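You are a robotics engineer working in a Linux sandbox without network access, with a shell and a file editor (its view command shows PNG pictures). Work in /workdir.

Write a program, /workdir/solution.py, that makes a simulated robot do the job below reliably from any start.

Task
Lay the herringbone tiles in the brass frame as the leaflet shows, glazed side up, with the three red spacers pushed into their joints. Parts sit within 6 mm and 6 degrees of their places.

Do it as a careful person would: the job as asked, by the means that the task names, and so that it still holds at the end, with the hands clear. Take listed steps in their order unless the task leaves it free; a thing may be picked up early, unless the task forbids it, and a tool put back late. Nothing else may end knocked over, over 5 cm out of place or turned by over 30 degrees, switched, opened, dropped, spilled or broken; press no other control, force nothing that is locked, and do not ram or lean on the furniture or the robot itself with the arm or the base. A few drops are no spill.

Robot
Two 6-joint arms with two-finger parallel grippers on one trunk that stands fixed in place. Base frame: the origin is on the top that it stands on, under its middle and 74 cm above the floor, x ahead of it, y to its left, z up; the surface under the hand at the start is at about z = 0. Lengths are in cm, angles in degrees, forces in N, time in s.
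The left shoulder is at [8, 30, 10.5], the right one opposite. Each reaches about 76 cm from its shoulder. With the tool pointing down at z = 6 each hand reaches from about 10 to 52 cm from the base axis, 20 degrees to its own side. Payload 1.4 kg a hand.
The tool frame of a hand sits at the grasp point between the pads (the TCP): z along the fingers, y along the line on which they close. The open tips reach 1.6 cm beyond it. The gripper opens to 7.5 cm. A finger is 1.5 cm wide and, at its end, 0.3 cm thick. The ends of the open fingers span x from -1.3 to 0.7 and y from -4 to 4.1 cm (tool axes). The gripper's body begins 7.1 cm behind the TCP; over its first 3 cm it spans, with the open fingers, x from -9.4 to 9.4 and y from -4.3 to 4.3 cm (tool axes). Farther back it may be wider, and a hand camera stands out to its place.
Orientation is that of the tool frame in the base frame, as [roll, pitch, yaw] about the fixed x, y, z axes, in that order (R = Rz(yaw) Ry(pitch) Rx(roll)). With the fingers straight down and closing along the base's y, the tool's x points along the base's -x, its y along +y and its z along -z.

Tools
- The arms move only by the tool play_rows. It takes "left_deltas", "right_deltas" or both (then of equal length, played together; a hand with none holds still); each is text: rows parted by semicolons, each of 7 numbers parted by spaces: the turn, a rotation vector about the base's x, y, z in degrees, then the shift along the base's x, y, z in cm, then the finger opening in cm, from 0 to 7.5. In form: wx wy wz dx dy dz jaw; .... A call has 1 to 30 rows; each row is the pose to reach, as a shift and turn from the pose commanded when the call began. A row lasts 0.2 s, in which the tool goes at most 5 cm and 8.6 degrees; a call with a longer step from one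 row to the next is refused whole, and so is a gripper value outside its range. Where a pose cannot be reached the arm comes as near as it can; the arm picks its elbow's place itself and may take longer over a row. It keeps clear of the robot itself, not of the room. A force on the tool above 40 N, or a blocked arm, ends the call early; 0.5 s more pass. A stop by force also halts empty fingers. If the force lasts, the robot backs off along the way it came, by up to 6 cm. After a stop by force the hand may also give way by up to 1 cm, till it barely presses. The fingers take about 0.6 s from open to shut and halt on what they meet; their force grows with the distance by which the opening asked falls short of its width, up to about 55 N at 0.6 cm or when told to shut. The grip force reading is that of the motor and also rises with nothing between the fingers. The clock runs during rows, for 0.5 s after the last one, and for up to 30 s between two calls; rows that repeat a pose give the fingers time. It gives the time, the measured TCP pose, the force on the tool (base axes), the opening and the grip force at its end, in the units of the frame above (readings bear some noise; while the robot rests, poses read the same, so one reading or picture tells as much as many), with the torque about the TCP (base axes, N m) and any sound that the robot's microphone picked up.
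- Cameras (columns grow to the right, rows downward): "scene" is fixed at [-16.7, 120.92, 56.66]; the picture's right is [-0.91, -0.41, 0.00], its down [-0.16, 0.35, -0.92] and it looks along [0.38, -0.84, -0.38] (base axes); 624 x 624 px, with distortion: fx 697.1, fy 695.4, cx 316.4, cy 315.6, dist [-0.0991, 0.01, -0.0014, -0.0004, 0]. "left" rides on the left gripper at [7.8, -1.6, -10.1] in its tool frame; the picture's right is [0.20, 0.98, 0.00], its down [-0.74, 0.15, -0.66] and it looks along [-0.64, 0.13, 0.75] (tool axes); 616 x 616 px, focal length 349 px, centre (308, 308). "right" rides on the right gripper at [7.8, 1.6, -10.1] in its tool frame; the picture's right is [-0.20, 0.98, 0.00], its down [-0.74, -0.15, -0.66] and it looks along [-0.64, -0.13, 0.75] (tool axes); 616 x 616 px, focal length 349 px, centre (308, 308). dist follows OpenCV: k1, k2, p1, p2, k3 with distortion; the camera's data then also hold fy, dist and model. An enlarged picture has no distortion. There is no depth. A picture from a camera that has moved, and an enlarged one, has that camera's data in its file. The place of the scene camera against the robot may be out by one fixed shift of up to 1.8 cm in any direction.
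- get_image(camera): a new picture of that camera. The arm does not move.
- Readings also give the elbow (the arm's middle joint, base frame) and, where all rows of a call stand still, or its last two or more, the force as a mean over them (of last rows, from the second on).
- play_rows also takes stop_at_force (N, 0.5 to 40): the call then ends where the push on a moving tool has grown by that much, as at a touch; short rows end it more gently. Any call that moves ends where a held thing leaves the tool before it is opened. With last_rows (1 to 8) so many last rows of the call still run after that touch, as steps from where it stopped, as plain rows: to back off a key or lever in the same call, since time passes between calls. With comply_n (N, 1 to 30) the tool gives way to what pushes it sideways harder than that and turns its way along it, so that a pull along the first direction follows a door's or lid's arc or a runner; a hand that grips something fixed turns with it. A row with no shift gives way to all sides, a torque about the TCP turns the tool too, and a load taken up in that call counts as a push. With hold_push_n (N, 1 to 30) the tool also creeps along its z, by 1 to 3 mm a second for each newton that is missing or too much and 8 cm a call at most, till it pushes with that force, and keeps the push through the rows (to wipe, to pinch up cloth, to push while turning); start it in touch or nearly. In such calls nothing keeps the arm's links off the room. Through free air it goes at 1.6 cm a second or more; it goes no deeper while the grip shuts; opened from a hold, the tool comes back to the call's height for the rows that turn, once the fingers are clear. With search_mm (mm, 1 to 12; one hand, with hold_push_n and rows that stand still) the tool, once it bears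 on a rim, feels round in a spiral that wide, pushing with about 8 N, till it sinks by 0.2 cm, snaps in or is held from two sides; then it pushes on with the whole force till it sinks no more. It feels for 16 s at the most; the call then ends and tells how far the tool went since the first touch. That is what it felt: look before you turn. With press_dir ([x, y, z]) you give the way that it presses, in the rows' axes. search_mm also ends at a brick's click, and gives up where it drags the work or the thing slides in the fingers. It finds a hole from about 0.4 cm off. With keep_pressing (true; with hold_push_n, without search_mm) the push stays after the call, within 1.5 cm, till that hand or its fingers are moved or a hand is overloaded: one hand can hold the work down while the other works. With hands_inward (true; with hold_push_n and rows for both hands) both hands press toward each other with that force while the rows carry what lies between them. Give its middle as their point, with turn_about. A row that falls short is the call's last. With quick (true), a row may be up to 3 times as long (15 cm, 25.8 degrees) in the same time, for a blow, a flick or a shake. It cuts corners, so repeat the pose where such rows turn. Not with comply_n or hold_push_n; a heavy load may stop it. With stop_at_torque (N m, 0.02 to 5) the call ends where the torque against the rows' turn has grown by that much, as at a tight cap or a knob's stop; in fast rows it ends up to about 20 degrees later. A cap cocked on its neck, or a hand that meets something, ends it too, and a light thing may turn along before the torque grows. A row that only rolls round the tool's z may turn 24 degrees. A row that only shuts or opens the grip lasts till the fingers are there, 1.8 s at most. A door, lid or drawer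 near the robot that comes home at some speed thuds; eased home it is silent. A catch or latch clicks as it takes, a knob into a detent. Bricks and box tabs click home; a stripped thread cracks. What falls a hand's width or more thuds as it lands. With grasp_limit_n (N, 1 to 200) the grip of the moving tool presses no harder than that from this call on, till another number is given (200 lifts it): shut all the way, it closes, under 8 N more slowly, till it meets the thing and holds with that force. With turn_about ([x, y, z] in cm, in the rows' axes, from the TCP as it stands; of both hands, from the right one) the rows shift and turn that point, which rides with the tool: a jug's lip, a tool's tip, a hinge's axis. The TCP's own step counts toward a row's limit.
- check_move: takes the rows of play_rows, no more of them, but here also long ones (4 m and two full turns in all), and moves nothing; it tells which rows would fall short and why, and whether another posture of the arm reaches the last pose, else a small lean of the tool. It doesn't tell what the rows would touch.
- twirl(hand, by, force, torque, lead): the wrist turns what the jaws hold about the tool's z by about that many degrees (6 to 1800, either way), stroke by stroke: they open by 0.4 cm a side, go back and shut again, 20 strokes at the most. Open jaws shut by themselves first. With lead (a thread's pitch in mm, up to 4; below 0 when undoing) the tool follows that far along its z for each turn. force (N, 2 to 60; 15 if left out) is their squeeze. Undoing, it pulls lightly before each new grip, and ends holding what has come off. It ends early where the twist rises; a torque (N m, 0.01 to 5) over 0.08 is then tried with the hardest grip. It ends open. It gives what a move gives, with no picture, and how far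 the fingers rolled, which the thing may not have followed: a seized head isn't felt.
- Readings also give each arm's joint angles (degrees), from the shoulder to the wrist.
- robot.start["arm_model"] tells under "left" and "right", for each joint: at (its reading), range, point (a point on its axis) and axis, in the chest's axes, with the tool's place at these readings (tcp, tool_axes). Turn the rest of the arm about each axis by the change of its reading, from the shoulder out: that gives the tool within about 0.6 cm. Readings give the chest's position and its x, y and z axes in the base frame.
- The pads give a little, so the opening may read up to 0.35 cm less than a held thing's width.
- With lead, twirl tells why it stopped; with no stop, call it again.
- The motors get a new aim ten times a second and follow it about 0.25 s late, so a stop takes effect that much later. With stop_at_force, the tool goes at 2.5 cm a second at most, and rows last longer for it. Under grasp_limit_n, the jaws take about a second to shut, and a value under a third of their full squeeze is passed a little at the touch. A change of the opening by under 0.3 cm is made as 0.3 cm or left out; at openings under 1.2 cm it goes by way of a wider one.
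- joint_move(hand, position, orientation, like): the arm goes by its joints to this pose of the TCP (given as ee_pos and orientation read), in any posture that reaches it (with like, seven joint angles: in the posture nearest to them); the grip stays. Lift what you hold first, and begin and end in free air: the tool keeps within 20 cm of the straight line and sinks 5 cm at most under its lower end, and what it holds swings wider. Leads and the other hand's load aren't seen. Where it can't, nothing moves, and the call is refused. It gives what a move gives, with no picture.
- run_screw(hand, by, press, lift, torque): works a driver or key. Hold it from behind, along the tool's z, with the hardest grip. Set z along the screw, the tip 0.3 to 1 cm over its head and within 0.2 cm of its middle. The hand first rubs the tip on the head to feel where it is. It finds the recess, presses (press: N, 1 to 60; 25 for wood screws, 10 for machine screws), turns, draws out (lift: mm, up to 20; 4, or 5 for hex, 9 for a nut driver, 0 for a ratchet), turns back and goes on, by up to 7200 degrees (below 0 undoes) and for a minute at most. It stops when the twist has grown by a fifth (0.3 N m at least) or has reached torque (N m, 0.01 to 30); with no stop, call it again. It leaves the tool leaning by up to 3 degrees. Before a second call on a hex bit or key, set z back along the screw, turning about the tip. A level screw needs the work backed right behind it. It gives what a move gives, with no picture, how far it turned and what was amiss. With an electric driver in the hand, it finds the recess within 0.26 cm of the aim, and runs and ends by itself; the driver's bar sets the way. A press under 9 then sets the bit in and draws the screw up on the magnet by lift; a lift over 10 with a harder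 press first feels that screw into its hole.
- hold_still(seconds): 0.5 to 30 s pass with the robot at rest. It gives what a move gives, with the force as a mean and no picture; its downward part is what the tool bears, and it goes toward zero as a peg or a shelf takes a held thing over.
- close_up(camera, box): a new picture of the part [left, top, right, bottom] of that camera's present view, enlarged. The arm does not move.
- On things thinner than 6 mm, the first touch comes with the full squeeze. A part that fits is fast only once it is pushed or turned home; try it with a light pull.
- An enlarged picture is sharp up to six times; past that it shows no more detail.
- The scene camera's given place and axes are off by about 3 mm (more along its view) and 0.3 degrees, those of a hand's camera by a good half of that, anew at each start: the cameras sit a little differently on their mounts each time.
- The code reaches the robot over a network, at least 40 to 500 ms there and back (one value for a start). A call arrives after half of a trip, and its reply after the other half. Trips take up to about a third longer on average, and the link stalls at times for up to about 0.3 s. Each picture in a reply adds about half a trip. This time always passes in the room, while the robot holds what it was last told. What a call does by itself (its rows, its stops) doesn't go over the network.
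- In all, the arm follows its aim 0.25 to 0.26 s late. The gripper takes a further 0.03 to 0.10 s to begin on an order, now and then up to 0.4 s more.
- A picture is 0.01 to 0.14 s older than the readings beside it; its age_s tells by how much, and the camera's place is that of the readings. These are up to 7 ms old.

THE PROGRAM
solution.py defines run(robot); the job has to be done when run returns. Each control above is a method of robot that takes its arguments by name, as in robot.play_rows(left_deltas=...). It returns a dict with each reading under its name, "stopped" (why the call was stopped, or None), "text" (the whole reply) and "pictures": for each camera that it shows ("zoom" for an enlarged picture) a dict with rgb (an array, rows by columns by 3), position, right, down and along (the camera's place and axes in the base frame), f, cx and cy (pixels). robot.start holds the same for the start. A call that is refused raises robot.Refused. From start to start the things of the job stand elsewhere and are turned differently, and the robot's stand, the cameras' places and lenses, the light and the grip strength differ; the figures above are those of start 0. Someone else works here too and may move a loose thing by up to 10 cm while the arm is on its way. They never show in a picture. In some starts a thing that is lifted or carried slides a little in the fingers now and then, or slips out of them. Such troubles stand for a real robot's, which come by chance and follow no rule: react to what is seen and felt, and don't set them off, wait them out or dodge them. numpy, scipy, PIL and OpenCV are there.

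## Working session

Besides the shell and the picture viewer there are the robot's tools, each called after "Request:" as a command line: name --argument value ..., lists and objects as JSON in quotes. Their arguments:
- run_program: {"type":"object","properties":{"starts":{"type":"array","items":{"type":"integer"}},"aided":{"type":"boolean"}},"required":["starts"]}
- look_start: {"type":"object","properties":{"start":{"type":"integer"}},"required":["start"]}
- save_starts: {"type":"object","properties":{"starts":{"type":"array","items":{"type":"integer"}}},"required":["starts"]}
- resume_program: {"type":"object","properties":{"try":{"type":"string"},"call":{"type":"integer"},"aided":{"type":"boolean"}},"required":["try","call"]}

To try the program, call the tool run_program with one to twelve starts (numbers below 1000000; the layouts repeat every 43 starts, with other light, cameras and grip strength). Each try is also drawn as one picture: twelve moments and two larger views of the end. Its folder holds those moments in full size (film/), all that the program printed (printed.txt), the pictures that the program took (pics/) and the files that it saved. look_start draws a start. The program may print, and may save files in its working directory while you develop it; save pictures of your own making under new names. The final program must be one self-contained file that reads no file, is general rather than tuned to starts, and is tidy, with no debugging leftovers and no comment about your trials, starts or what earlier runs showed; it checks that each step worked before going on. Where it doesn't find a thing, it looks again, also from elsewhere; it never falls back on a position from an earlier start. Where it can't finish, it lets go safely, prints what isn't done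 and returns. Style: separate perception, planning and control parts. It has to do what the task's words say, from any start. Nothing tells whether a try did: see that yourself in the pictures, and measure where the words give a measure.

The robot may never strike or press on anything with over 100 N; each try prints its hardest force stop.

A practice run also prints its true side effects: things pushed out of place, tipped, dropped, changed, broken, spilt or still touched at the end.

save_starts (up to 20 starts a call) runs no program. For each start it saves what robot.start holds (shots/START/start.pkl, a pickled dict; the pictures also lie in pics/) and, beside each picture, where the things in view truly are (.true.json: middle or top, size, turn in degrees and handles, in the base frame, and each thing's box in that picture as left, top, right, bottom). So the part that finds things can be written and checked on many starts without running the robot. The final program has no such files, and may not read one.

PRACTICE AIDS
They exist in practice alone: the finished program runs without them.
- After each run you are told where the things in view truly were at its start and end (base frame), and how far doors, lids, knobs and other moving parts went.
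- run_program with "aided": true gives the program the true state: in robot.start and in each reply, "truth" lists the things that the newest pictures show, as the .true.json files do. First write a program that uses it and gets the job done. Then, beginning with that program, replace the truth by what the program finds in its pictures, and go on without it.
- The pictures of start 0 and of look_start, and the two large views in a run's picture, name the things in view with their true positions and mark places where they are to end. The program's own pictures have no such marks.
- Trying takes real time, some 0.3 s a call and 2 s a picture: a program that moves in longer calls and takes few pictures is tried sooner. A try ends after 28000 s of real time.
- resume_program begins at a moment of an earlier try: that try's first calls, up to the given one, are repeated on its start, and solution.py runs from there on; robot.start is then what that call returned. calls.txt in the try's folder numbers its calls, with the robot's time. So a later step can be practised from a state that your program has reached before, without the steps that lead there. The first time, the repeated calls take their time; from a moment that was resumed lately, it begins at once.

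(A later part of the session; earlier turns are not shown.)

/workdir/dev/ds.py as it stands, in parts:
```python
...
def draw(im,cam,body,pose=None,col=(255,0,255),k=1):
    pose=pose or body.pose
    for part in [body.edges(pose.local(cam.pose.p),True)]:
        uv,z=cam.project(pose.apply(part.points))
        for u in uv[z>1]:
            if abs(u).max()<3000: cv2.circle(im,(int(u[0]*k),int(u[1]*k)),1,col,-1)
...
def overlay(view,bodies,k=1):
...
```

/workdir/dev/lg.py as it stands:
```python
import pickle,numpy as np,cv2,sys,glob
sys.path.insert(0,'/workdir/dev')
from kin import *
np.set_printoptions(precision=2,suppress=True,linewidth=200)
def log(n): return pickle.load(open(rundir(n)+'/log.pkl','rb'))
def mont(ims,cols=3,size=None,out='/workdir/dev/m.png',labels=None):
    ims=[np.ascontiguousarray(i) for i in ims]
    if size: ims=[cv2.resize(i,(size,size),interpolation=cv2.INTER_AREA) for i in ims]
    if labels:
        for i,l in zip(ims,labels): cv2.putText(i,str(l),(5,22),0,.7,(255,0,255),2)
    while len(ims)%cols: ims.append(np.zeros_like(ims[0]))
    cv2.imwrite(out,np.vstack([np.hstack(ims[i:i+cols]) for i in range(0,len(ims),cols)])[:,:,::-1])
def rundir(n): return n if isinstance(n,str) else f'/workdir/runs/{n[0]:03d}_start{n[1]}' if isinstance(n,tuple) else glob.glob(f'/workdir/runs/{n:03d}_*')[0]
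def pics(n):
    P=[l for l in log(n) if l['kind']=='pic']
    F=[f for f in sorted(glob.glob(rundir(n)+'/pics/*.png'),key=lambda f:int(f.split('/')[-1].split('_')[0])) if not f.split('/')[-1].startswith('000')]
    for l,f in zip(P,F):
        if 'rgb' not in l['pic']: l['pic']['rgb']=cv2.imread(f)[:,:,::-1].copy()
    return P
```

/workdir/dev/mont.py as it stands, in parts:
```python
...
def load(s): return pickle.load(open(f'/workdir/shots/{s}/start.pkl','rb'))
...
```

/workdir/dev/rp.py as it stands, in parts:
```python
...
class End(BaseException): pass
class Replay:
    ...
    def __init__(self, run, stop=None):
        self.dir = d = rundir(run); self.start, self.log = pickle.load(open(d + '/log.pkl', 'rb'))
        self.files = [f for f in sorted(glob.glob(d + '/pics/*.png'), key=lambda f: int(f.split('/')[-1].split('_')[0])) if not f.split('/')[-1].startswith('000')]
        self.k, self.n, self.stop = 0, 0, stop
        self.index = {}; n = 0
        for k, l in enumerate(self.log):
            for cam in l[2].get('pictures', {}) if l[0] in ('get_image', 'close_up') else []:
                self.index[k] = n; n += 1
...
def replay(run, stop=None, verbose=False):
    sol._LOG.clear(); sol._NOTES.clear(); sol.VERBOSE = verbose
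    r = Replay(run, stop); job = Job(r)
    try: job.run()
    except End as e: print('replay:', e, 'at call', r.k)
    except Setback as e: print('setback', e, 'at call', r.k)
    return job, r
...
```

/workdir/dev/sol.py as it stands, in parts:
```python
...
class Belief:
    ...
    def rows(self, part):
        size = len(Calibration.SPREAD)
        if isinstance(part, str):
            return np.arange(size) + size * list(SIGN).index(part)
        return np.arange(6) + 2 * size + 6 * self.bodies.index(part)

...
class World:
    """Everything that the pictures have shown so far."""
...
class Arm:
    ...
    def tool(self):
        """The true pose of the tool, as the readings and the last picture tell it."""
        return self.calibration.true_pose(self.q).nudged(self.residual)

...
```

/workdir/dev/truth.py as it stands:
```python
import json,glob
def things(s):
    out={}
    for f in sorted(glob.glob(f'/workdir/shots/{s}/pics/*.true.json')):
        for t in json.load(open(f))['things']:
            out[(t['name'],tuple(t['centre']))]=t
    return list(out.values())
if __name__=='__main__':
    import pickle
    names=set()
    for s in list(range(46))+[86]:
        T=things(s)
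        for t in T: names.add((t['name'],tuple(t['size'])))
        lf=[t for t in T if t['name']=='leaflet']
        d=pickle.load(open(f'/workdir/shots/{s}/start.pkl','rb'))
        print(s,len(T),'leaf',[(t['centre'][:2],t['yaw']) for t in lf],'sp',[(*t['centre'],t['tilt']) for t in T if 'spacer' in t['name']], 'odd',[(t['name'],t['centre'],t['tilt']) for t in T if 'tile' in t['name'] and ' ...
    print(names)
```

Request:
run_program --starts '[4,8]' --aided true

```text
start 4: the program ran to its end; ended at 188 s after 164 calls; force stops 1, the hardest at 90 N; side effects: ti white0 is still touched; picture: runs/011_start4/film.png
truly, at the start (base frame, cm): long teal tile middle [11.5, 50.2, 0.6], turned 145.0 degrees; long teal tile middle [28.1, 61.1, 0.6], turned -82.0 degrees; long teal tile middle [17.6, 66.6, 0.6], turned -86.0 degrees; square teal tile middle [30.9, 41.9, 0.6], turned 157.0 degrees; square teal tile middle [37.1, 59.2, 0.6], turned -64.0 degrees; long white tile middle [31.2, 1.4, 0.6], turned -98.0 degrees; long white tile middle [4.8, 12.9, 0.6], turned 33.0 degrees; long white tile middle [24.7, -12.9, 0.6], turned -17.0 degrees; square white tile middle [40.1, -2.1, 0.6], turned 100.0 degrees; square white tile middle [36.9, -11.7, 0.6], turned -74.0 degrees; red tile spacer middle [48.0, 58.9, 1.4], turned 23.0 degrees; red tile spacer middle [21.1, 47.4, 1.2], turned -54.0 degrees; red tile spacer middle [9.2, 46.2, 1.2], turned -131.0 degrees; leaflet middle [59.5, 12.9, 13.3], turned -88.0 degrees; thinset carton middle [62.0, 66.0, 7.0], turned -82.0 degrees
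truly, at the end (base frame, cm): long teal tile middle [11.5, 50.2, 0.6], turned 145.0 degrees; long teal tile middle [28.1, 61.1, 0.6], turned -82.0 degrees; long teal tile middle [17.6, 66.6, 0.6], turned -86.0 degrees; square teal tile middle [33.5, 25.1, 1.8], turned 94.0 degrees; square teal tile middle [37.3, 12.3, 1.8], turned -91.0 degrees; long white tile middle [35.6, 22.5, 7.4], turned 0.0 degrees; long white tile middle [4.8, 12.9, 0.6], turned 33.0 degrees; long white tile middle [24.7, -12.9, 0.6], turned -17.0 degrees; square white tile middle [38.4, 17.4, 2.3], turned 90.0 degrees; square white tile middle [36.9, -11.7, 0.6], turned -74.0 degrees; red tile spacer middle [48.0, 58.9, 1.4], turned 23.0 degrees; red tile spacer middle [21.1, 47.4, 1.2], turned -54.0 degrees; red tile spacer middle [9.2, 46.2, 1.2], turned -131.0 degrees; leaflet middle [59.5, 12.9, 13.3], turned -88.0 degrees
 norm(goal.step_to(near)[3:])))
    ~~~~^^^^^^^^^^^^^^^^^^^^^^^^^^^^^^^^^^^^^^^^^^^^^^^^^^^^^^^^^^^^^^^^^^^^^^^^^^^^^^^^^^^^^^^^^^^^^^^^^^^^^^
  File "solution.py", line 2049, in lay
    tool, above = aim()
                  ~~~^^
  File "solution.py", line 2046, in aim
    raise Setback(f"the {tile} can't be laid as it is held")
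<run_path>.Setback: the long white tile can't be laid as it is held

calls 164 pictures 44 cpu 28

start 8: the program ran to its end; ended at 180 s after 120 calls; force stops 0; side effects: ti teal3 is still touched; picture: runs/011_start8/film.png
truly, at the start (base frame, cm): long teal tile middle [18.5, 11.9, 0.6], turned 16.0 degrees; long teal tile middle [38.4, 18.6, 0.6], turned 5.0 degrees; long teal tile middle [31.1, 32.0, 0.6], turned -86.0 degrees; square teal tile middle [46.2, 35.8, 0.6], turned -152.0 degrees; square teal tile middle [42.6, 27.2, 0.6], turned -26.0 degrees; long white tile middle [11.8, -5.1, 0.6], turned -80.0 degrees; long white tile middle [21.6, -37.7, 0.6], turned -12.0 degrees; long white tile middle [47.5, -39.7, 0.6], turned -90.0 degrees; square white tile middle [36.3, -42.9, 0.6], turned -21.0 degrees; square white tile middle [47.0, -24.0, 0.6], turned -159.0 degrees; red tile spacer middle [57.1, 22.2, 1.4], turned 34.0 degrees; red tile spacer middle [27.5, 42.4, 1.2], turned 69.0 degrees; red tile spacer middle [39.8, 11.8, 1.2], turned -116.0 degrees; thinset carton middle [67.0, 41.0, 7.0], turned -82.0 degrees; leaflet middle [63.6, -8.8, 13.3], turned -91.0 degrees
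truly, at the end (base frame, cm): long teal tile middle [18.5, 11.9, 0.6], turned 16.0 degrees; long teal tile middle [38.4, 18.6, 0.6], turned 5.0 degrees; long teal tile middle [31.1, 32.0, 0.6], turned -86.0 degrees; square teal tile middle [43.1, -12.6, 7.2], turned 180.0 degrees; square teal tile middle [42.7, 2.7, 1.8], turned -1.0 degrees; long white tile middle [11.8, -5.1, 0.6], turned -80.0 degrees; long white tile middle [21.6, -37.7, 0.6], turned -12.0 degrees; long white tile middle [47.5, -39.7, 0.6], turned -90.0 degrees; square white tile middle [36.3, -42.9, 0.6], turned -21.0 degrees; square white tile middle [42.7, -7.5, 1.8], turned -180.0 degrees; red tile spacer middle [57.1, 22.2, 1.4], turned 34.0 degrees; red tile spacer middle [27.5, 42.4, 1.2], turned 69.0 degrees; red tile spacer middle [39.8, 11.8, 1.2], turned -116.0 degrees; leaflet middle [63.6, -8.8, 13.3], turned -91.0 degrees
step_to(near)[3:])))
    ~~~~^^^^^^^^^^^^^^^^^^^^^^^^^^^^^^^^^^^^^^^^^^^^^^^^^^^^^^^^^^^^^^^^^^^^^^^^^^^^^^^^^^^^^^^^^^^^^^^^^^^^^^
  File "solution.py", line 2049, in lay
    tool, above = aim()
                  ~~~^^
  File "solution.py", line 2042, in aim
    raise Setback(f"the {tile} doesn't show between the fingers")
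<run_path>.Setback: the square teal tile doesn't show between the fingers

calls 120 pictures 35 cpu 28
```

```bash
cd /workdir; grep -v '^ ' runs/011_start4/notes.txt | cut -c1-170; echo; grep -v '^ ' runs/011_start8/notes.txt | cut -c1-170
```

```text
[42 p20] plan square teal tile [30.11 42.22  1.1 ] 0 left 0.0 6.4 1.0 True [37.04 27.9   3.08] 1.0
[44 p21] plan square teal tile [30.11 42.19  1.1 ] 0 left 0.0 6.4 0.03 True [37.04 27.9   3.08] 0.0
[48 p21] pick: down [ 0.02 -0.09 -0.1 ] [-0.25  0.19 -0.22] [ 0.2 -1.3  1.9] None
[51 p21] pick: shut [ 0.02 -0.02 -0.01] [ 0.17 -0.07  0.07] 4.7
[55 p22] held True [0.02 0.14 0.82] [-0.27 -0.64 -0.75] residual [0. 0. 0. 0. 0. 0.] 0
[58 p23] held True [0.04 0.15 0.83] [ 0.12 -1.24 -0.58] residual [-0.16  0.04 -0.1   0.13  0.07 -0.05] 1
[58 p23] lay: above [ 0.28 -0.08  0.09] [0.46 0.43 0.49] 0.66
[63 p24] held True [0.03 0.15 0.83] [ 0.23 -0.94 -0.6 ] residual [-0.12 -0.02 -0.08  0.09  0.08 -0.15] 1
[63 p24] lay: above [-0.03  0.01  0.04] [-0.14 -0.39 -0.31] 0.66
[70 p25] held True [0.04 0.15 0.83] [ 0.19 -1.15 -0.6 ] residual [-0.09  0.02 -0.04  0.08  0.03 -0.03] 1
[70 p25] lay: down [-0.03 -0.08 -0.04] [-0.27  0.45  0.08] [ 0.3 -0.7  1.2]
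[73 p26] held True [0.05 0.15 0.82] [ 0.26 -1.2  -0.52] residual [-0.08  0.06 -0.02  0.09  0.01  0.  ] 1
[73 p26] lay: down [ 0.01 -0.06 -0.02] [ 0.2  -0.08  0.01] [ 0.   0.3 -0.7]
[77 p27] placed square teal tile True [-0.01  0.23  0.45 -3.06 -8.72 -2.01]
[77 p27] plan square white tile [39.47 -1.81  1.09] 0 left 8.0 6.4 1.29 True [37.03 17.67  2.42] 1.3
[79 p28] plan square white tile [39.37 -1.83  1.09] 0 left 8.0 6.4 0.35 True [37.04 17.66  2.43] 0.3
[83 p28] pick: down [ 0.11 -0.06  0.05] [-0.01  0.03 -0.04] [ 6.7 -6.4  1. ] None
[86 p28] pick: shut [-0.01 -0.03 -0.1 ] [-0.12  0.11  0.15] 4.7
[90 p29] held True [0.1  0.14 1.02] [-0.73  8.4  -0.9 ] residual [-0.15 -0.17  0.13  0.05  0.29 -0.55] 2
[93 p30] held True [0.08 0.14 1.05] [-0.84  8.36 -0.79] residual [-0.13 -0.18  0.08  0.11  0.22 -0.62] 2
[93 p30] lay: above [0.02 0.07 0.04] [-0.25  0.25  0.32] 1.37
[98 p31] held True [0.09 0.14 1.04] [-0.71  8.22 -0.87] residual [-0.11 -0.13  0.1   0.05  0.12 -0.47] 2
[98 p31] lay: down [-0.08 -0.04 -0.9 ] [ 0.42  0.8  -0.4 ] [ 1.4 -2.   7.6]
[102 p32] held True [0.1  0.14 1.04] [-1.11  7.51 -0.89] residual [-0.05 -0.13  0.24  0.2   0.15 -0.62] 2
[102 p32] lay: down [-0.1  -0.05 -0.85] [-0.68  1.    0.24] [-3.6  1.4 17.2]
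[106 p33] held True [0.18 0.12 1.02] [-0.88 -4.94 -0.22] residual [-0.1  -0.14  0.31  0.15  0.13 -0.61] 2
[106 p33] lay: down [-0.01 -0.03 -0.49] [ 0.35 12.43  0.79] [-6.9  1.6 24.2]
[113 p34] placed square white tile True [  0.02  -0.01   0.6   -1.79 -13.27   0.26]
[113 p34] plan square teal tile [36.32 59.46  1.1 ] 0 left 0.0 6.4 1.0 True [37.03 12.52  3.08] 1.0
[115 p35] plan square teal tile [36.29 59.49  1.1 ] 0 left 0.0 6.4 0.1 True [37.03 12.52  3.08] 0.1
[119 p35] pick: down [-0.12 -0.1  -0.38] [-0.31  0.37 -0.11] [ 0.2 -0.1 -0.1] None
[121 p35] pick: shut [-0.03  0.01  0.06] [ 0.09  0.04 -0.03] 4.72
[125 p36] held True [0.03 0.14 0.79] [ -1.03   0.24 -90.74] residual [ 0.09  0.02  0.16  0.18 -0.1   0.29] 5
[128 p37] held True [0.06 0.13 0.79] [ -0.85  -0.16 -90.75] residual [ 0.11 -0.03  0.07  0.17 -0.05  0.18] 3
[128 p37] lay: above [-0.01  0.03  0.15] [-0.01  0.01 -0.07] 0.6
[135 p38] held True [0.05 0.13 0.8 ] [ -0.78  -0.42 -90.95] residual [ 0.06 -0.05  0.   -0.04 -0.12  0.39] 3
[135 p38] lay: down [-0.06  0.19 -0.09] [ 0.5   0.4  -0.39] [-6.   3.8 -1.3]
[139 p39] held True [0.06 0.14 0.78] [ -0.85  -0.21 -90.73] residual [ 0.05 -0.12  0.01 -0.08 -0.1   0.2 ] 3
[139 p39] lay: down [-0.09  0.13 -0.16] [-0.09  0.02  0.53] [-4.3  3.4  0.1]
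[143 p40] held True [0.05 0.14 0.8 ] [ -0.67  -0.55 -90.92] residual [ 0.14 -0.08  0.13  0.22 -0.11 -0.04] 3
[143 p40] lay: down [-0.17  0.06 -0.2 ] [0.28 0.63 0.07] [-0.2  0.   2.7]
[150 p41] placed square teal tile True [-0.36 -0.55 -0.63  1.24  2.78 -0.65]
[150 p41] plan long white tile [30.43  1.58  1.1 ] 0 left 0.0 6.4 1.0 True [34.53 22.8   3.27] 1.0
[152 p42] plan long white tile [30.43  1.6   1.1 ] 0 left 0.0 6.4 0.04 True [34.53 22.8   3.27] 0.0
[156 p42] pick: down [-0.02  0.06 -0.22] [0.38 0.15 0.03] [ 1.1 -0.7  0.2] None
[159 p42] pick: shut [ 0.02 -0.1   0.05] [-0.25 -0.16 -0.26] 4.74
[163 p43] held True [0.06 0.15 0.7 ] [ -1.09  -2.67 179.82] residual [-0.02 -0.03  0.06 -0.13 -0.25 -0.19] 3
[163 p43] CRASH Traceback (most recent call last):
<run_path>.Setback: the long white tile can't be laid as it is held


[42 p20] plan square teal tile [42.12 27.42  1.1 ] 0 left 8.0 6.4 1.16 True [42.22  2.76  3.07] 1.4
[44 p21] plan square teal tile [42.12 27.41  1.1 ] 0 left 8.0 6.4 0.2 True [42.22  2.76  3.07] 0.5
[46 p21] pick: down [ 0.07  0.1  -0.02] [-0.03 -0.12  0.3 ] [ 1.2 -0.1  1.1] None
[49 p21] pick: shut [0.09 0.   0.22] [ 0.15 -0.19 -0.17] 4.71
[53 p22] held True [-0.11  0.06  0.79] [ -5.73   5.82 -90.14] residual [-0.07  0.01  0.04  0.17  0.11 -0.13] 4
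[56 p23] held True [-0.08  0.05  0.8 ] [ -5.85   5.71 -90.05] residual [-0.04  0.09 -0.05  0.19 -0.01 -0.11] 3
[56 p23] lay: above [ 0.01 -0.08  0.39] [-0.41 -0.18  0.02] 0.55
[63 p24] held True [-0.08  0.05  0.79] [ -5.86   5.81 -90.18] residual [-0.02  0.08 -0.02  0.13 -0.01 -0.07] 3
[63 p24] lay: down [-0.04 -0.04 -0.09] [ 0.23  0.15 -0.18] [ 2.7 -2.1  0.9]
[67 p25] placed square teal tile True [ 0.1   0.09  0.05 -0.01 -0.14 -0.9 ]
[67 p25] plan square white tile [ 46.47 -23.98   1.09] 0 right 8.0 6.4 1.16 True [42.19 -7.43  2.41] 1.2
[70 p26] plan square white tile [ 46.57 -23.99   1.09] 0 right 8.0 6.4 0.24 True [42.19 -7.43  2.41] 0.2
[73 p26] pick: down [0.07 0.04 0.03] [-0.02 -0.04 -0.12] [-1.2 -0.1  0.5] None
[76 p26] pick: shut [-0.04  0.04  0.02] [ 0.11 -0.1  -0.1 ] 4.71
[80 p27] held True [ 0.05 -0.03  0.95] [0.1  7.37 0.37] residual [ 0.04 -0.    0.01 -0.49  0.12 -0.09] 2
[83 p28] held True [ 0.07 -0.03  0.93] [-0.53  8.17  0.15] residual [ 0.02 -0.05 -0.02 -0.22  0.03 -0.16] 2
[83 p28] lay: above [ 0.21 -0.01  0.2 ] [-0.63 -0.83 -0.36] 1.4
[90 p29] held True [ 0.06 -0.03  0.93] [0.38 7.79 0.35] residual [-0.03 -0.01 -0.   -0.16 -0.04 -0.09] 2
[90 p29] lay: down [ 0.14  0.01 -0.08] [ 0.87  0.5  -0.1 ] [2.5 0.2 0.9]
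[94 p30] held True [ 0.05 -0.03  0.93] [0.43 7.94 0.5 ] residual [-0.07  0.08 -0.01 -0.18 -0.09  0.06] 2
[94 p30] lay: down [ 0.01 -0.08 -0.04] [ 0.14  0.05 -0.01] [-0.8 -0.4  0.7]
[98 p31] held True [ 0.06 -0.02  0.91] [0.29 7.92 0.31] residual [-0.07  0.1   0.01 -0.19 -0.05  0.1 ] 2
[98 p31] lay: down [ 0.02 -0.09 -0.09] [-0.18 -0.33 -0.18] [-2.4 -0.8  1.2]
[105 p32] placed square white tile True [ 0.03  0.08  0.06 -0.03 -0.14  0.21]
[105 p32] plan square teal tile [45.75 36.01  1.1 ] 0 left 32.0 6.4 4.37 True [ 42.17 -12.55   3.12] 4.4
[108 p33] plan square teal tile [45.75 36.    1.1 ] 0 left 32.0 6.4 3.42 True [ 42.16 -12.55   3.12] 3.5
[112 p33] pick: down [-0.06  0.01 -0.4 ] [0.14 0.41 0.03] [ 1.  -0.3  1.1] None
[115 p33] pick: shut [ 0.01 -0.02  0.07] [-0.11 -0.33 -0.14] 4.69
[119 p34] held False [-0.98 -0.01  1.61] [-25.02  24.71 -87.28] residual [ 0.14 -0.06 -0.08  0.47 -0.24  0.09] 4
[119 p34] CRASH Traceback (most recent call last):
<run_path>.Setback: the square teal tile doesn't show between the fingers
```

```bash
cd /workdir/dev; cat > show.py <<'EOF'
"""show.py run start picture-numbers... [crop=x0,y0,x1,y1] [cols=3] [size=..]: montage of a run's pictures (numbers as in the notes)"""
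import sys,cv2,glob
from lg import *
a=[x for x in sys.argv[1:] if '=' not in x]; o=dict(x.split('=') for x in sys.argv[1:] if '=' in x)
d=rundir((int(a[0]),int(a[1])))
F=[f for f in sorted(glob.glob(d+'/pics/*.png'),key=lambda f:int(f.split('/')[-1].split('_')[0])) if not f.split('/')[-1].startswith('000')]
N=[n for x in a[2:] for n in (range(int(x.split(':')[0]),int(x.split(':')[1])+1) if ':' in x else [int(x)])]
ims=[]
for n in N:
    f=F[n-1 if n>0 else n]; im=cv2.imread(f)[:,:,::-1]
    if 'crop' in o and 'zoom' not in f: x0,y0,x1,y1=map(int,o['crop'].split(',')); im=im[y0:y1,x0:x1]
    s=int(o.get('size',400)); ims.append(cv2.resize(im,(s,s),interpolation=cv2.INTER_AREA if s<len(im) else cv2.INTER_CUBIC))
mont(ims,int(o.get('cols',min(3,len(ims)))),labels=N)
EOF
python show.py 11 4 22 23 26 27 29 30 31 33 34 crop=110,40,510,440
```

```text
(no output)
```

View /workdir/dev/m.png

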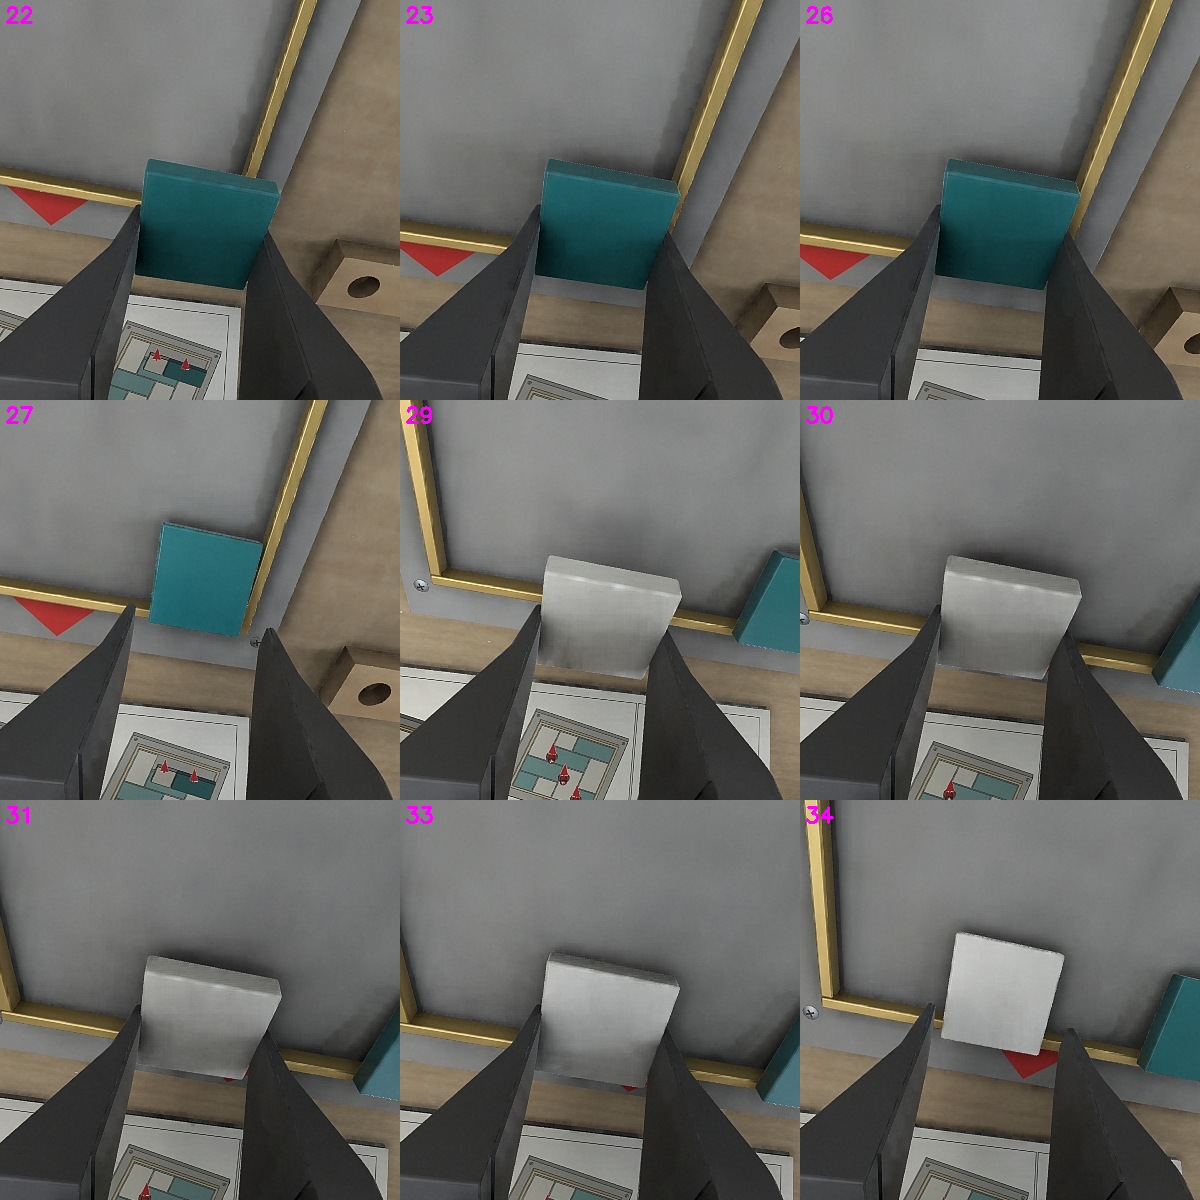

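```bash
cd /workdir/dev; cat > ov.py <<'EOF'
"""ov.py run start picture-numbers [crop=] [size=] [cols=]: exact replay, overlays of the map after each picture"""
from rp import *
import ds,sol
a=[x for x in sys.argv[1:] if '=' not in x]; o=dict(x.split('=') for x in sys.argv[1:] if '=' in x)
N=[n for x in a[2:] for n in (range(int(x.split(':')[0]),int(x.split(':')[1])+1) if ':' in x else [int(x)])]
old=World.digest; ims=[]; lab=[]
npic=lambda: sum(l[0] in ("get_image","close_up") for l in sol._LOG)
of=sol.fit_edges
def fe(*a):
    f=of(*a)
    if npic() in N and 'v' in o and (not isinstance(a[1],Pose) or True): print(npic(),f.step[:6],[(str(b)[:8],s.visible,round(float(s.share),2),s.sides) for b,s in zip(a[2],f.support)])
    return f
sol.fit_edges=fe
def dg(self,p,held=None):
    v,seen=old(self,p,held); n=npic()
    if n in N and self.surveyed:
        im=ds.overlay(v,self.belief.bodies+self.spacers,2)
        if held is not None and isinstance(held,Tile): ds.draw(im,v.camera,held,v.tool@held.pose,(0,255,0),2)
        x0,y0,x1,y1=map(int,o.get('crop','0,0,616,616').split(',')); ims.append(im[2*y0:2*y1,2*x0:2*x1]); lab.append(n)
        if n>=max(N): raise End()
    return v,seen
World.digest=dg
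job,r=replay((int(a[0]),int(a[1])))
mont(ims,int(o.get('cols',min(2,len(ims)))),int(o.get('size',600)),labels=lab)
EOF
python ov.py 11 4 22 23 27 29 crop=60,0,560,500 v=1; python - <<'EOF'
import pickle
s,L=pickle.load(open('/workdir/runs/011_start4/log.pkl','rb'))
for k in (72,76,112,124,149):
  print(k,[(t['centre'],t['yaw'],t['tilt']) for t in L[k][2]['truth'] if 'square' in t['name'] and t['centre'][2]>1])
EOF
```

```text
22 [ 0. -0.  0.  0.  0.  0.] [('square t', 60, 1.0, array([12, 12, 24, 12]))]
22 [-0.08  0.   -0.05  0.02  0.12 -0.06] [('<sol.Fra', 58, 0.34, array([20,  0,  0,  0]))]
23 [-0. -0. -0. -0.  0. -0.] [('square t', 60, 0.78, array([12, 11, 12, 12]))]
23 [-0.26  0.05 -0.14  0.14  0.2  -0.05] [('<sol.Fra', 45, 0.87, array([14, 25,  0,  0]))]
27 [ 0.06 -0.02  0.01  0.04 -0.05 -0.01] [('<sol.Fra', 69, 0.57, array([21, 18,  0,  0])), ('square t', 48, 0.98, array([12, 11, 12, 12]))]
29 [-0. -0.  0.  0. -0.  0.] [('square w', 60, 0.95, array([12, 10, 23, 12]))]
29 [-0.22 -0.18  0.14  0.05  0.32 -0.57] [('<sol.Fra', 65, 0.75, array([12, 10,  0, 27])), ('square t', 60, 0.95, array([11, 11, 11, 24]))]
replay:  at call 90
72 [([38.1, 27.6, 2.8], 90.0, 0)]
76 [([38.1, 27.7, 2.3], 89.0, 13)]
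112 [([38.1, 27.7, 2.3], 89.0, 13), ([38.4, 17.4, 2.3], 90.0, 13)]
124 [([33.5, 25.1, 1.8], 94.0, 0), ([38.0, 12.3, 7.2], -89.0, 1), ([38.4, 17.4, 2.3], 90.0, 13)]
149 [([33.5, 25.1, 1.8], 94.0, 0), ([37.3, 12.3, 1.8], -91.0, 0), ([38.4, 17.4, 2.3], 90.0, 13)]
```

View /workdir/dev/m.png

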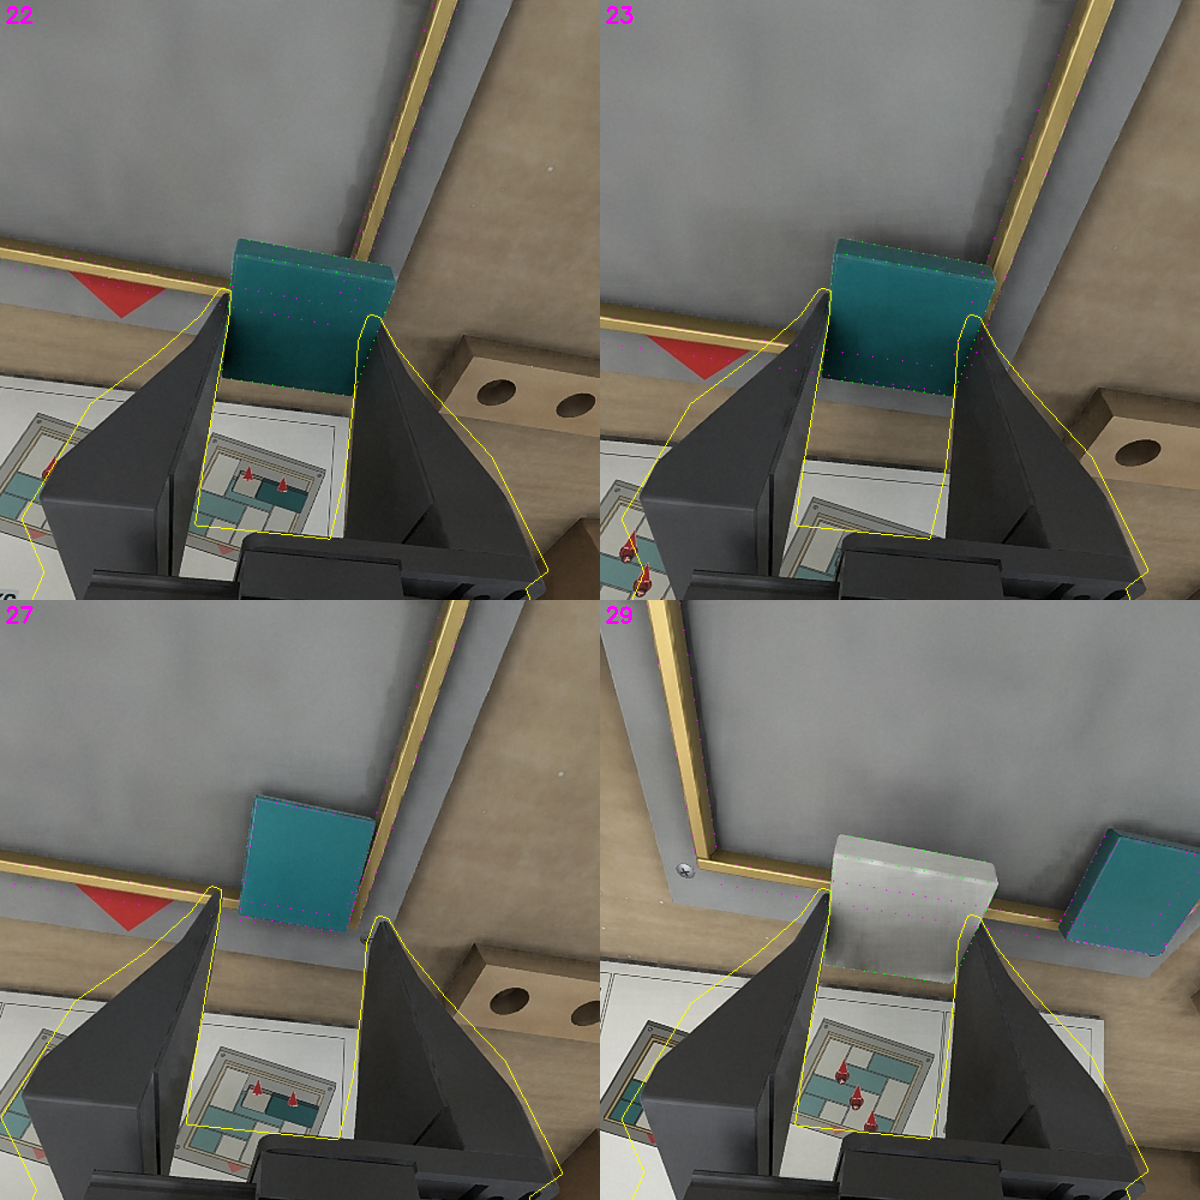

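```bash
cd /workdir/dev; cat > calls.py <<'EOF'
"""calls.py run start a b: the logged calls"""
import pickle,sys,numpy as np
from lg import rundir
np.set_printoptions(precision=2,suppress=True,linewidth=200)
s,L=pickle.load(open(rundir((int(sys.argv[1]),int(sys.argv[2])))+'/log.pkl','rb'))
rng=range(int(sys.argv[3]),int(sys.argv[4])+1) if len(sys.argv)>3 else [k for k,l in enumerate(L) if l[2].get('stopped') or 'refused' in l[2]]
for k in rng:
    n,kw,r=L[k]
    if n!='play_rows': print(k,n,kw); continue
    side=next(x for x in kw if 'deltas' in x)[:-7]; rows=kw[side+'_deltas'].split(';')
    if 'refused' in r: print(k,r); continue
    print(k,side[0],len(rows),np.array(rows[-1].split(),float),{a:b for a,b in kw.items() if 'deltas' not in a} or '','->',r[side+'_ee_pos'],'F',r[side+'_wrist_force'],'gap',r[side+'_finger_gap'],r['stopped'] or '')
EOF
python calls.py 11 4; python calls.py 11 4 95 112;  python calls.py 11 4 132 149
```

```text
109 l 1 [0.   0.   0.   0.   0.   0.   5.35]  -> [38.56, 17.21, 2.92] F [0.9, 0.0, 1.0] gap 5.63 stopped in row 1 (left hand): the force on the tool passed its limit at 90 N (the readings are from after the stop); the commanded pose is now the measured one
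95 l 2 [-0.05 -0.14  0.25 -0.02  0.01 -0.66  0.  ]  -> [38.56, 17.08, 4.25] F [4.9, -0.8, 1.7] gap 4.7 
96 l 2 [ 0.14  0.17 -0.02 -0.08  0.07 -0.95  0.  ]  -> [38.57, 17.16, 4.17] F [1.4, -2.0, 7.6] gap 4.7 
97 get_image {'camera': 'left'}
98 l 1 [ 0.44  0.82 -0.39 -0.07 -0.05 -0.93  0.  ]  -> [38.54, 17.12, 4.07] F [0.6, -2.5, 12.5] gap 4.7 
99 l 1 [ 0.34  1.12 -0.11 -0.04 -0.01 -0.83  0.  ]  -> [38.58, 17.19, 4.03] F [-4.2, 1.4, 13.7] gap 4.7 
100 l 1 [-0.04  0.71 -0.09 -0.07 -0.08 -0.79  0.  ]  -> [38.56, 17.16, 3.95] F [-3.6, 1.4, 17.2] gap 4.7 
101 get_image {'camera': 'left'}
102 l 1 [-0.67  1.02  0.2  -0.08 -0.04 -0.89  0.  ]  -> [38.55, 17.16, 3.68] F [-3.2, 0.2, 19.7] gap 4.7 
103 l 1 [-0.37  0.53  0.26 -0.07 -0.04 -0.61  0.  ]  -> [38.51, 17.17, 3.46] F [-5.3, 1.0, 22.5] gap 4.7 
104 l 1 [-0.07  0.03  0.31 -0.03 -0.05 -0.4   0.  ]  -> [38.53, 17.2, 3.42] F [-6.9, 1.6, 24.2] gap 4.7 
105 get_image {'camera': 'left'}
106 l 3 [ 0.41 12.64  0.64 -0.01  0.06 -0.73  0.  ]  -> [38.78, 17.2, 3.53] F [-2.9, 0.6, 26.4] gap 4.7 
107 l 1 [ 0.2   1.14 -0.01 -0.26  0.06 -0.84  0.  ]  -> [38.55, 17.22, 3.11] F [-1.2, 0.1, 29.2] gap 4.72 
108 l 1 [ 0.53 -0.06 -0.02 -0.03  0.04 -0.42  0.  ]  -> [38.46, 17.12, 2.94] F [-0.4, 1.0, 28.8] gap 4.72 
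109 l 1 [0.   0.   0.   0.   0.   0.   5.35]  -> [38.56, 17.21, 2.92] F [0.9, 0.0, 1.0] gap 5.63 stopped in row 1 (left hand): the force on the tool passed its limit at 90 N (the readings are from after the stop); the commanded pose is now the measured one
110 l 2 [-0.   -0.01 -0.   -0.02  0.01  1.01  5.35]  -> [38.62, 17.15, 3.05] F [-0.3, 0.6, -1.7] gap 5.34 
111 l 3 [-0.01 -0.02  0.   -0.09  0.03  3.53  5.35]  -> [38.56, 17.18, 6.48] F [0.5, -1.1, -1.1] gap 5.34 
112 get_image {'camera': 'left'}
132 l 1 [ 0.1   0.11  0.13  0.04 -0.01 -0.16  0.  ]  -> [37.7, 11.74, 4.27] F [-0.2, 0.2, -1.1] gap 4.7 
133 l 1 [-0.   -0.09 -0.17  0.05 -0.12 -0.52  0.  ]  -> [37.84, 11.49, 3.94] F [-6.0, 3.8, -1.3] gap 4.7 
134 get_image {'camera': 'left'}
135 l 1 [ 0.53  0.41 -0.39 -0.05  0.19 -0.1   0.  ]  -> [37.93, 11.63, 3.96] F [-1.1, 0.4, 0.1] gap 4.7 
136 l 1 [ 0.53  0.41 -0.48 -0.14  0.05 -0.12  0.  ]  -> [37.89, 11.54, 3.92] F [-2.1, 2.9, -0.1] gap 4.7 
137 l 1 [ 0.24  0.4   0.32 -0.1   0.14 -0.08  0.  ]  -> [37.86, 11.63, 3.97] F [-4.3, 3.4, 0.1] gap 4.7 
138 get_image {'camera': 'left'}
139 l 1 [-0.1   0.02  0.53 -0.08  0.13 -0.16  0.  ]  -> [37.97, 11.64, 3.97] F [3.0, -2.5, 3.2] gap 4.7 
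140 l 1 [ 0.2   0.22  0.23 -0.19  0.12 -0.16  0.  ]  -> [37.94, 11.67, 3.95] F [4.1, -3.8, 4.4] gap 4.7 
141 l 1 [ 0.2   0.62  0.12 -0.16  0.09 -0.14  0.  ]  -> [37.84, 11.68, 3.92] F [-0.2, 0.0, 2.7] gap 4.7 
142 get_image {'camera': 'left'}
143 l 1 [ 0.29  0.65  0.07 -0.16  0.06 -0.22  0.  ]  -> [37.82, 11.71, 3.89] F [-4.4, 2.1, 2.7] gap 4.7 
144 l 1 [ 0.19  0.55  0.07 -0.14  0.03 -0.19  0.  ]  -> [37.81, 11.65, 3.92] F [0.4, -0.9, 4.8] gap 4.7 
145 l 1 [-0.01  0.24 -0.03 -0.13  0.09 -0.22  0.  ]  -> [37.85, 11.67, 3.87] F [0.6, -0.9, 7.4] gap 4.7 
146 l 1 [0.   0.   0.   0.   0.   0.   5.35]  -> [37.6, 11.69, 3.88] F [0.4, -0.9, 6.2] gap 5.31 
147 l 2 [-0.   -0.01  0.   -0.02  0.01  1.01  5.35]  -> [36.98, 12.19, 4.02] F [-2.2, 2.0, -0.1] gap 5.31 
148 l 3 [-0.01 -0.02 -0.   -0.07  0.05  3.53  5.35]  -> [36.61, 12.64, 6.8] F [-1.7, 1.0, -1.6] gap 5.31 
149 get_image {'camera': 'left'}
```

```bash
cd /workdir/dev; python ov.py 11 8 22 25 33 34 crop=60,0,560,500 v=1 | cut -c1-260
```

```text
22 [ 0. -0. -0. -0.  0.  0.] [('square t', 60, 0.98, array([12, 24, 11, 12]))]
22 [-0.11 -0.    0.04  0.22  0.16 -0.13] [('<sol.Fra', 58, 0.59, array([31,  3,  0,  0])), ('long tea', 35, 1.0, array([12,  0,  0, 23]))]
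25 [ 0.1   0.12  0.02 -0.06 -0.07 -0.03] [('<sol.Fra', 66, 0.88, array([42, 16,  0,  0])), ('long tea', 30, 1.0, array([10,  0,  0, 20])), ('square t', 60, 0.9, array([12, 18, 12, 12]))]
33 [ 0.05  0.02  0.03 -0.2  -0.01  0.23] [('long tea', 61, 1.0, array([ 9, 37,  0, 15])), ('square t', 60, 0.95, array([12, 24,  9, 12]))]
33 [ 0.01  0.04  0.05 -0.2  -0.01  0.03] [('square t', 60, 0.97, array([12, 23, 11, 12]))]
34 [-0. -0.  0. -0.  0. -0.] [('square t', 60, 0.9, array([ 7, 24, 11, 12]))]
34 [-0. -0.  0. -0.  0. -0.] [('square t', 60, 0.9, array([ 7, 24, 11, 12]))]
34 [-0. -0.  0. -0.  0. -0.] [('square t', 60, 0.9, array([ 7, 24, 11, 12]))]
34 [-0. -0. -0.  0.  0.  0.] [('square t', 60, 0.78, array([ 7, 17, 11, 12]))]
34 [-0. -0.  0.  0.  0. -0.] [('square t', 60, 0.93, array([ 8, 24, 12, 12]))]
34 [-0. -0.  0. -0.  0. -0.] [('square t', 60, 0.9, array([ 7, 24, 11, 12]))]
34 [-0. -0. -0.  0.  0.  0.] [('square t', 60, 0.78, array([ 8, 16, 11, 12]))]
34 [-0. -0.  0. -0.  0. -0.] [('square t', 60, 0.92, array([ 7, 24, 12, 12]))]
34 [-0. -0. -0.  0.  0.  0.] [('square t', 60, 0.75, array([ 6, 16, 11, 12]))]
34 [-0. -0.  0.  0.  0. -0.] [('square t', 60, 0.92, array([ 7, 24, 12, 12]))]
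34 [ 0. -0. -0. -0. -0. -0.] [('square t', 60, 0.62, array([ 4,  9, 12, 12]))]
34 [-0. -0.  0.  0.  0. -0.] [('square t', 60, 0.93, array([ 8, 24, 12, 12]))]
34 [ 0. -0.  0. -0. -0. -0.] [('square t', 60, 0.92, array([ 9, 22, 12, 12]))]
34 [ 0.  0. -0. -0.  0. -0.] [('square t', 60, 0.58, array([ 3, 16, 11,  5]))]
34 [ 0. -0.  0.  0. -0. -0.] [('square t', 36, 0.5, array([ 6,  0, 12,  0]))]
34 [ 0. -0. -0.  0. -0. -0.] [('square t', 60, 0.57, array([ 9,  4, 11, 10]))]
34 [ 0. -0. -0. -0.  0. -0.] [('square t', 60, 0.78, array([ 8, 22, 11,  6]))]
34 [-0. -0.  0. -0.  0. -0.] [('square t', 60, 0.93, array([ 8, 24, 12, 12]))]
34 [ 0. -0. -0. -0.  0. -0.] [('square t', 60, 0.5, array([ 5, 12, 11,  2]))]
34 [ 0. -0. -0.  0. -0. -0.] [('square t', 48, 0.5, array([ 8,  4, 12,  0]))]
34 [-0. -0. -0.  0.  0.  0.] [('square t', 60, 0.78, array([ 7, 17, 11, 12]))]
34 [-0. -0. -0.  0.  0.  0.] [('square t', 60, 0.78, array([ 7, 17, 11, 12]))]
34 [-0. -0.  0. -0.  0. -0.] [('square t', 60, 0.9, array([ 7, 24, 11, 12]))]
34 [-0. -0.  0.  0.  0.  0.] [('square t', 60, 0.58, array([ 4, 10,  9, 12]))]
34 [-0. -0.  0. -0.  0. -0.] [('square t', 60, 0.92, array([ 8, 24, 11, 12]))]
34 [-0. -0. -0.  0.  0.  0.] [('square t', 60, 0.77, array([ 7, 16, 11, 12]))]
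34 [-0. -0. -0.  0.  0.  0.] [('square t', 60, 0.77, array([ 7, 16, 11, 12]))]
34 [-0. -0.  0.  0.  0. -0.] [('square t', 60, 0.6, array([ 7, 20,  9,  0]))]
34 [-0. -0.  0.  0.  0.  0.] [('square t', 60, 0.58, array([ 4, 10,  9, 12]))]
34 [-0. -0. -0.  0. -0. -0.] [('square t', 24, 0.5, array([ 0,  0, 12,  0]))]
34 [ 0.19 -0.05 -0.17  0.64 -0.21  0.1 ] [('<sol.Fra', 73, 0.92, array([13,  0,  0, 54])), ('square w', 0, 0.0, array([0, 0, 0, 0])), ('long whi', 58, 0.79, array([ 0, 17, 12, 17])), ('long whi', 96, 0.91, array([10, 20, 18, 39])), ('square w', 33, 1.0, array(
34 [ 0.19 -0.05 -0.17  0.64 -0.21  0.1 ] [('<sol.Fra', 73, 0.92, array([13,  0,  0, 54])), ('long whi', 58, 0.79, array([ 0, 17, 12, 17])), ('long whi', 96, 0.91, array([10, 20, 18, 39])), ('square w', 33, 1.0, array([12,  0,  9, 12]))]
34 [ 0.19 -0.04 -0.17  0.64 -0.2   0.1 ] [('<sol.Fra', 73, 0.92, array([13,  0,  0, 54])), ('long whi', 58, 0.79, array([ 0, 17, 12, 17])), ('long whi', 96, 0.88, array([10, 20, 15, 39])), ('square w', 30, 1.0, array([12,  0,  6, 12])), ('long tea', 0, 0.0, ar
34 [ 0.19 -0.04 -0.17  0.64 -0.2   0.1 ] [('<sol.Fra', 73, 0.92, array([13,  0,  0, 54])), ('long whi', 58, 0.79, array([ 0, 17, 12, 17])), ('long whi', 96, 0.88, array([10, 20, 15, 39])), ('square w', 33, 1.0, array([12,  0,  9, 12]))]
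replay:  at call 119
```

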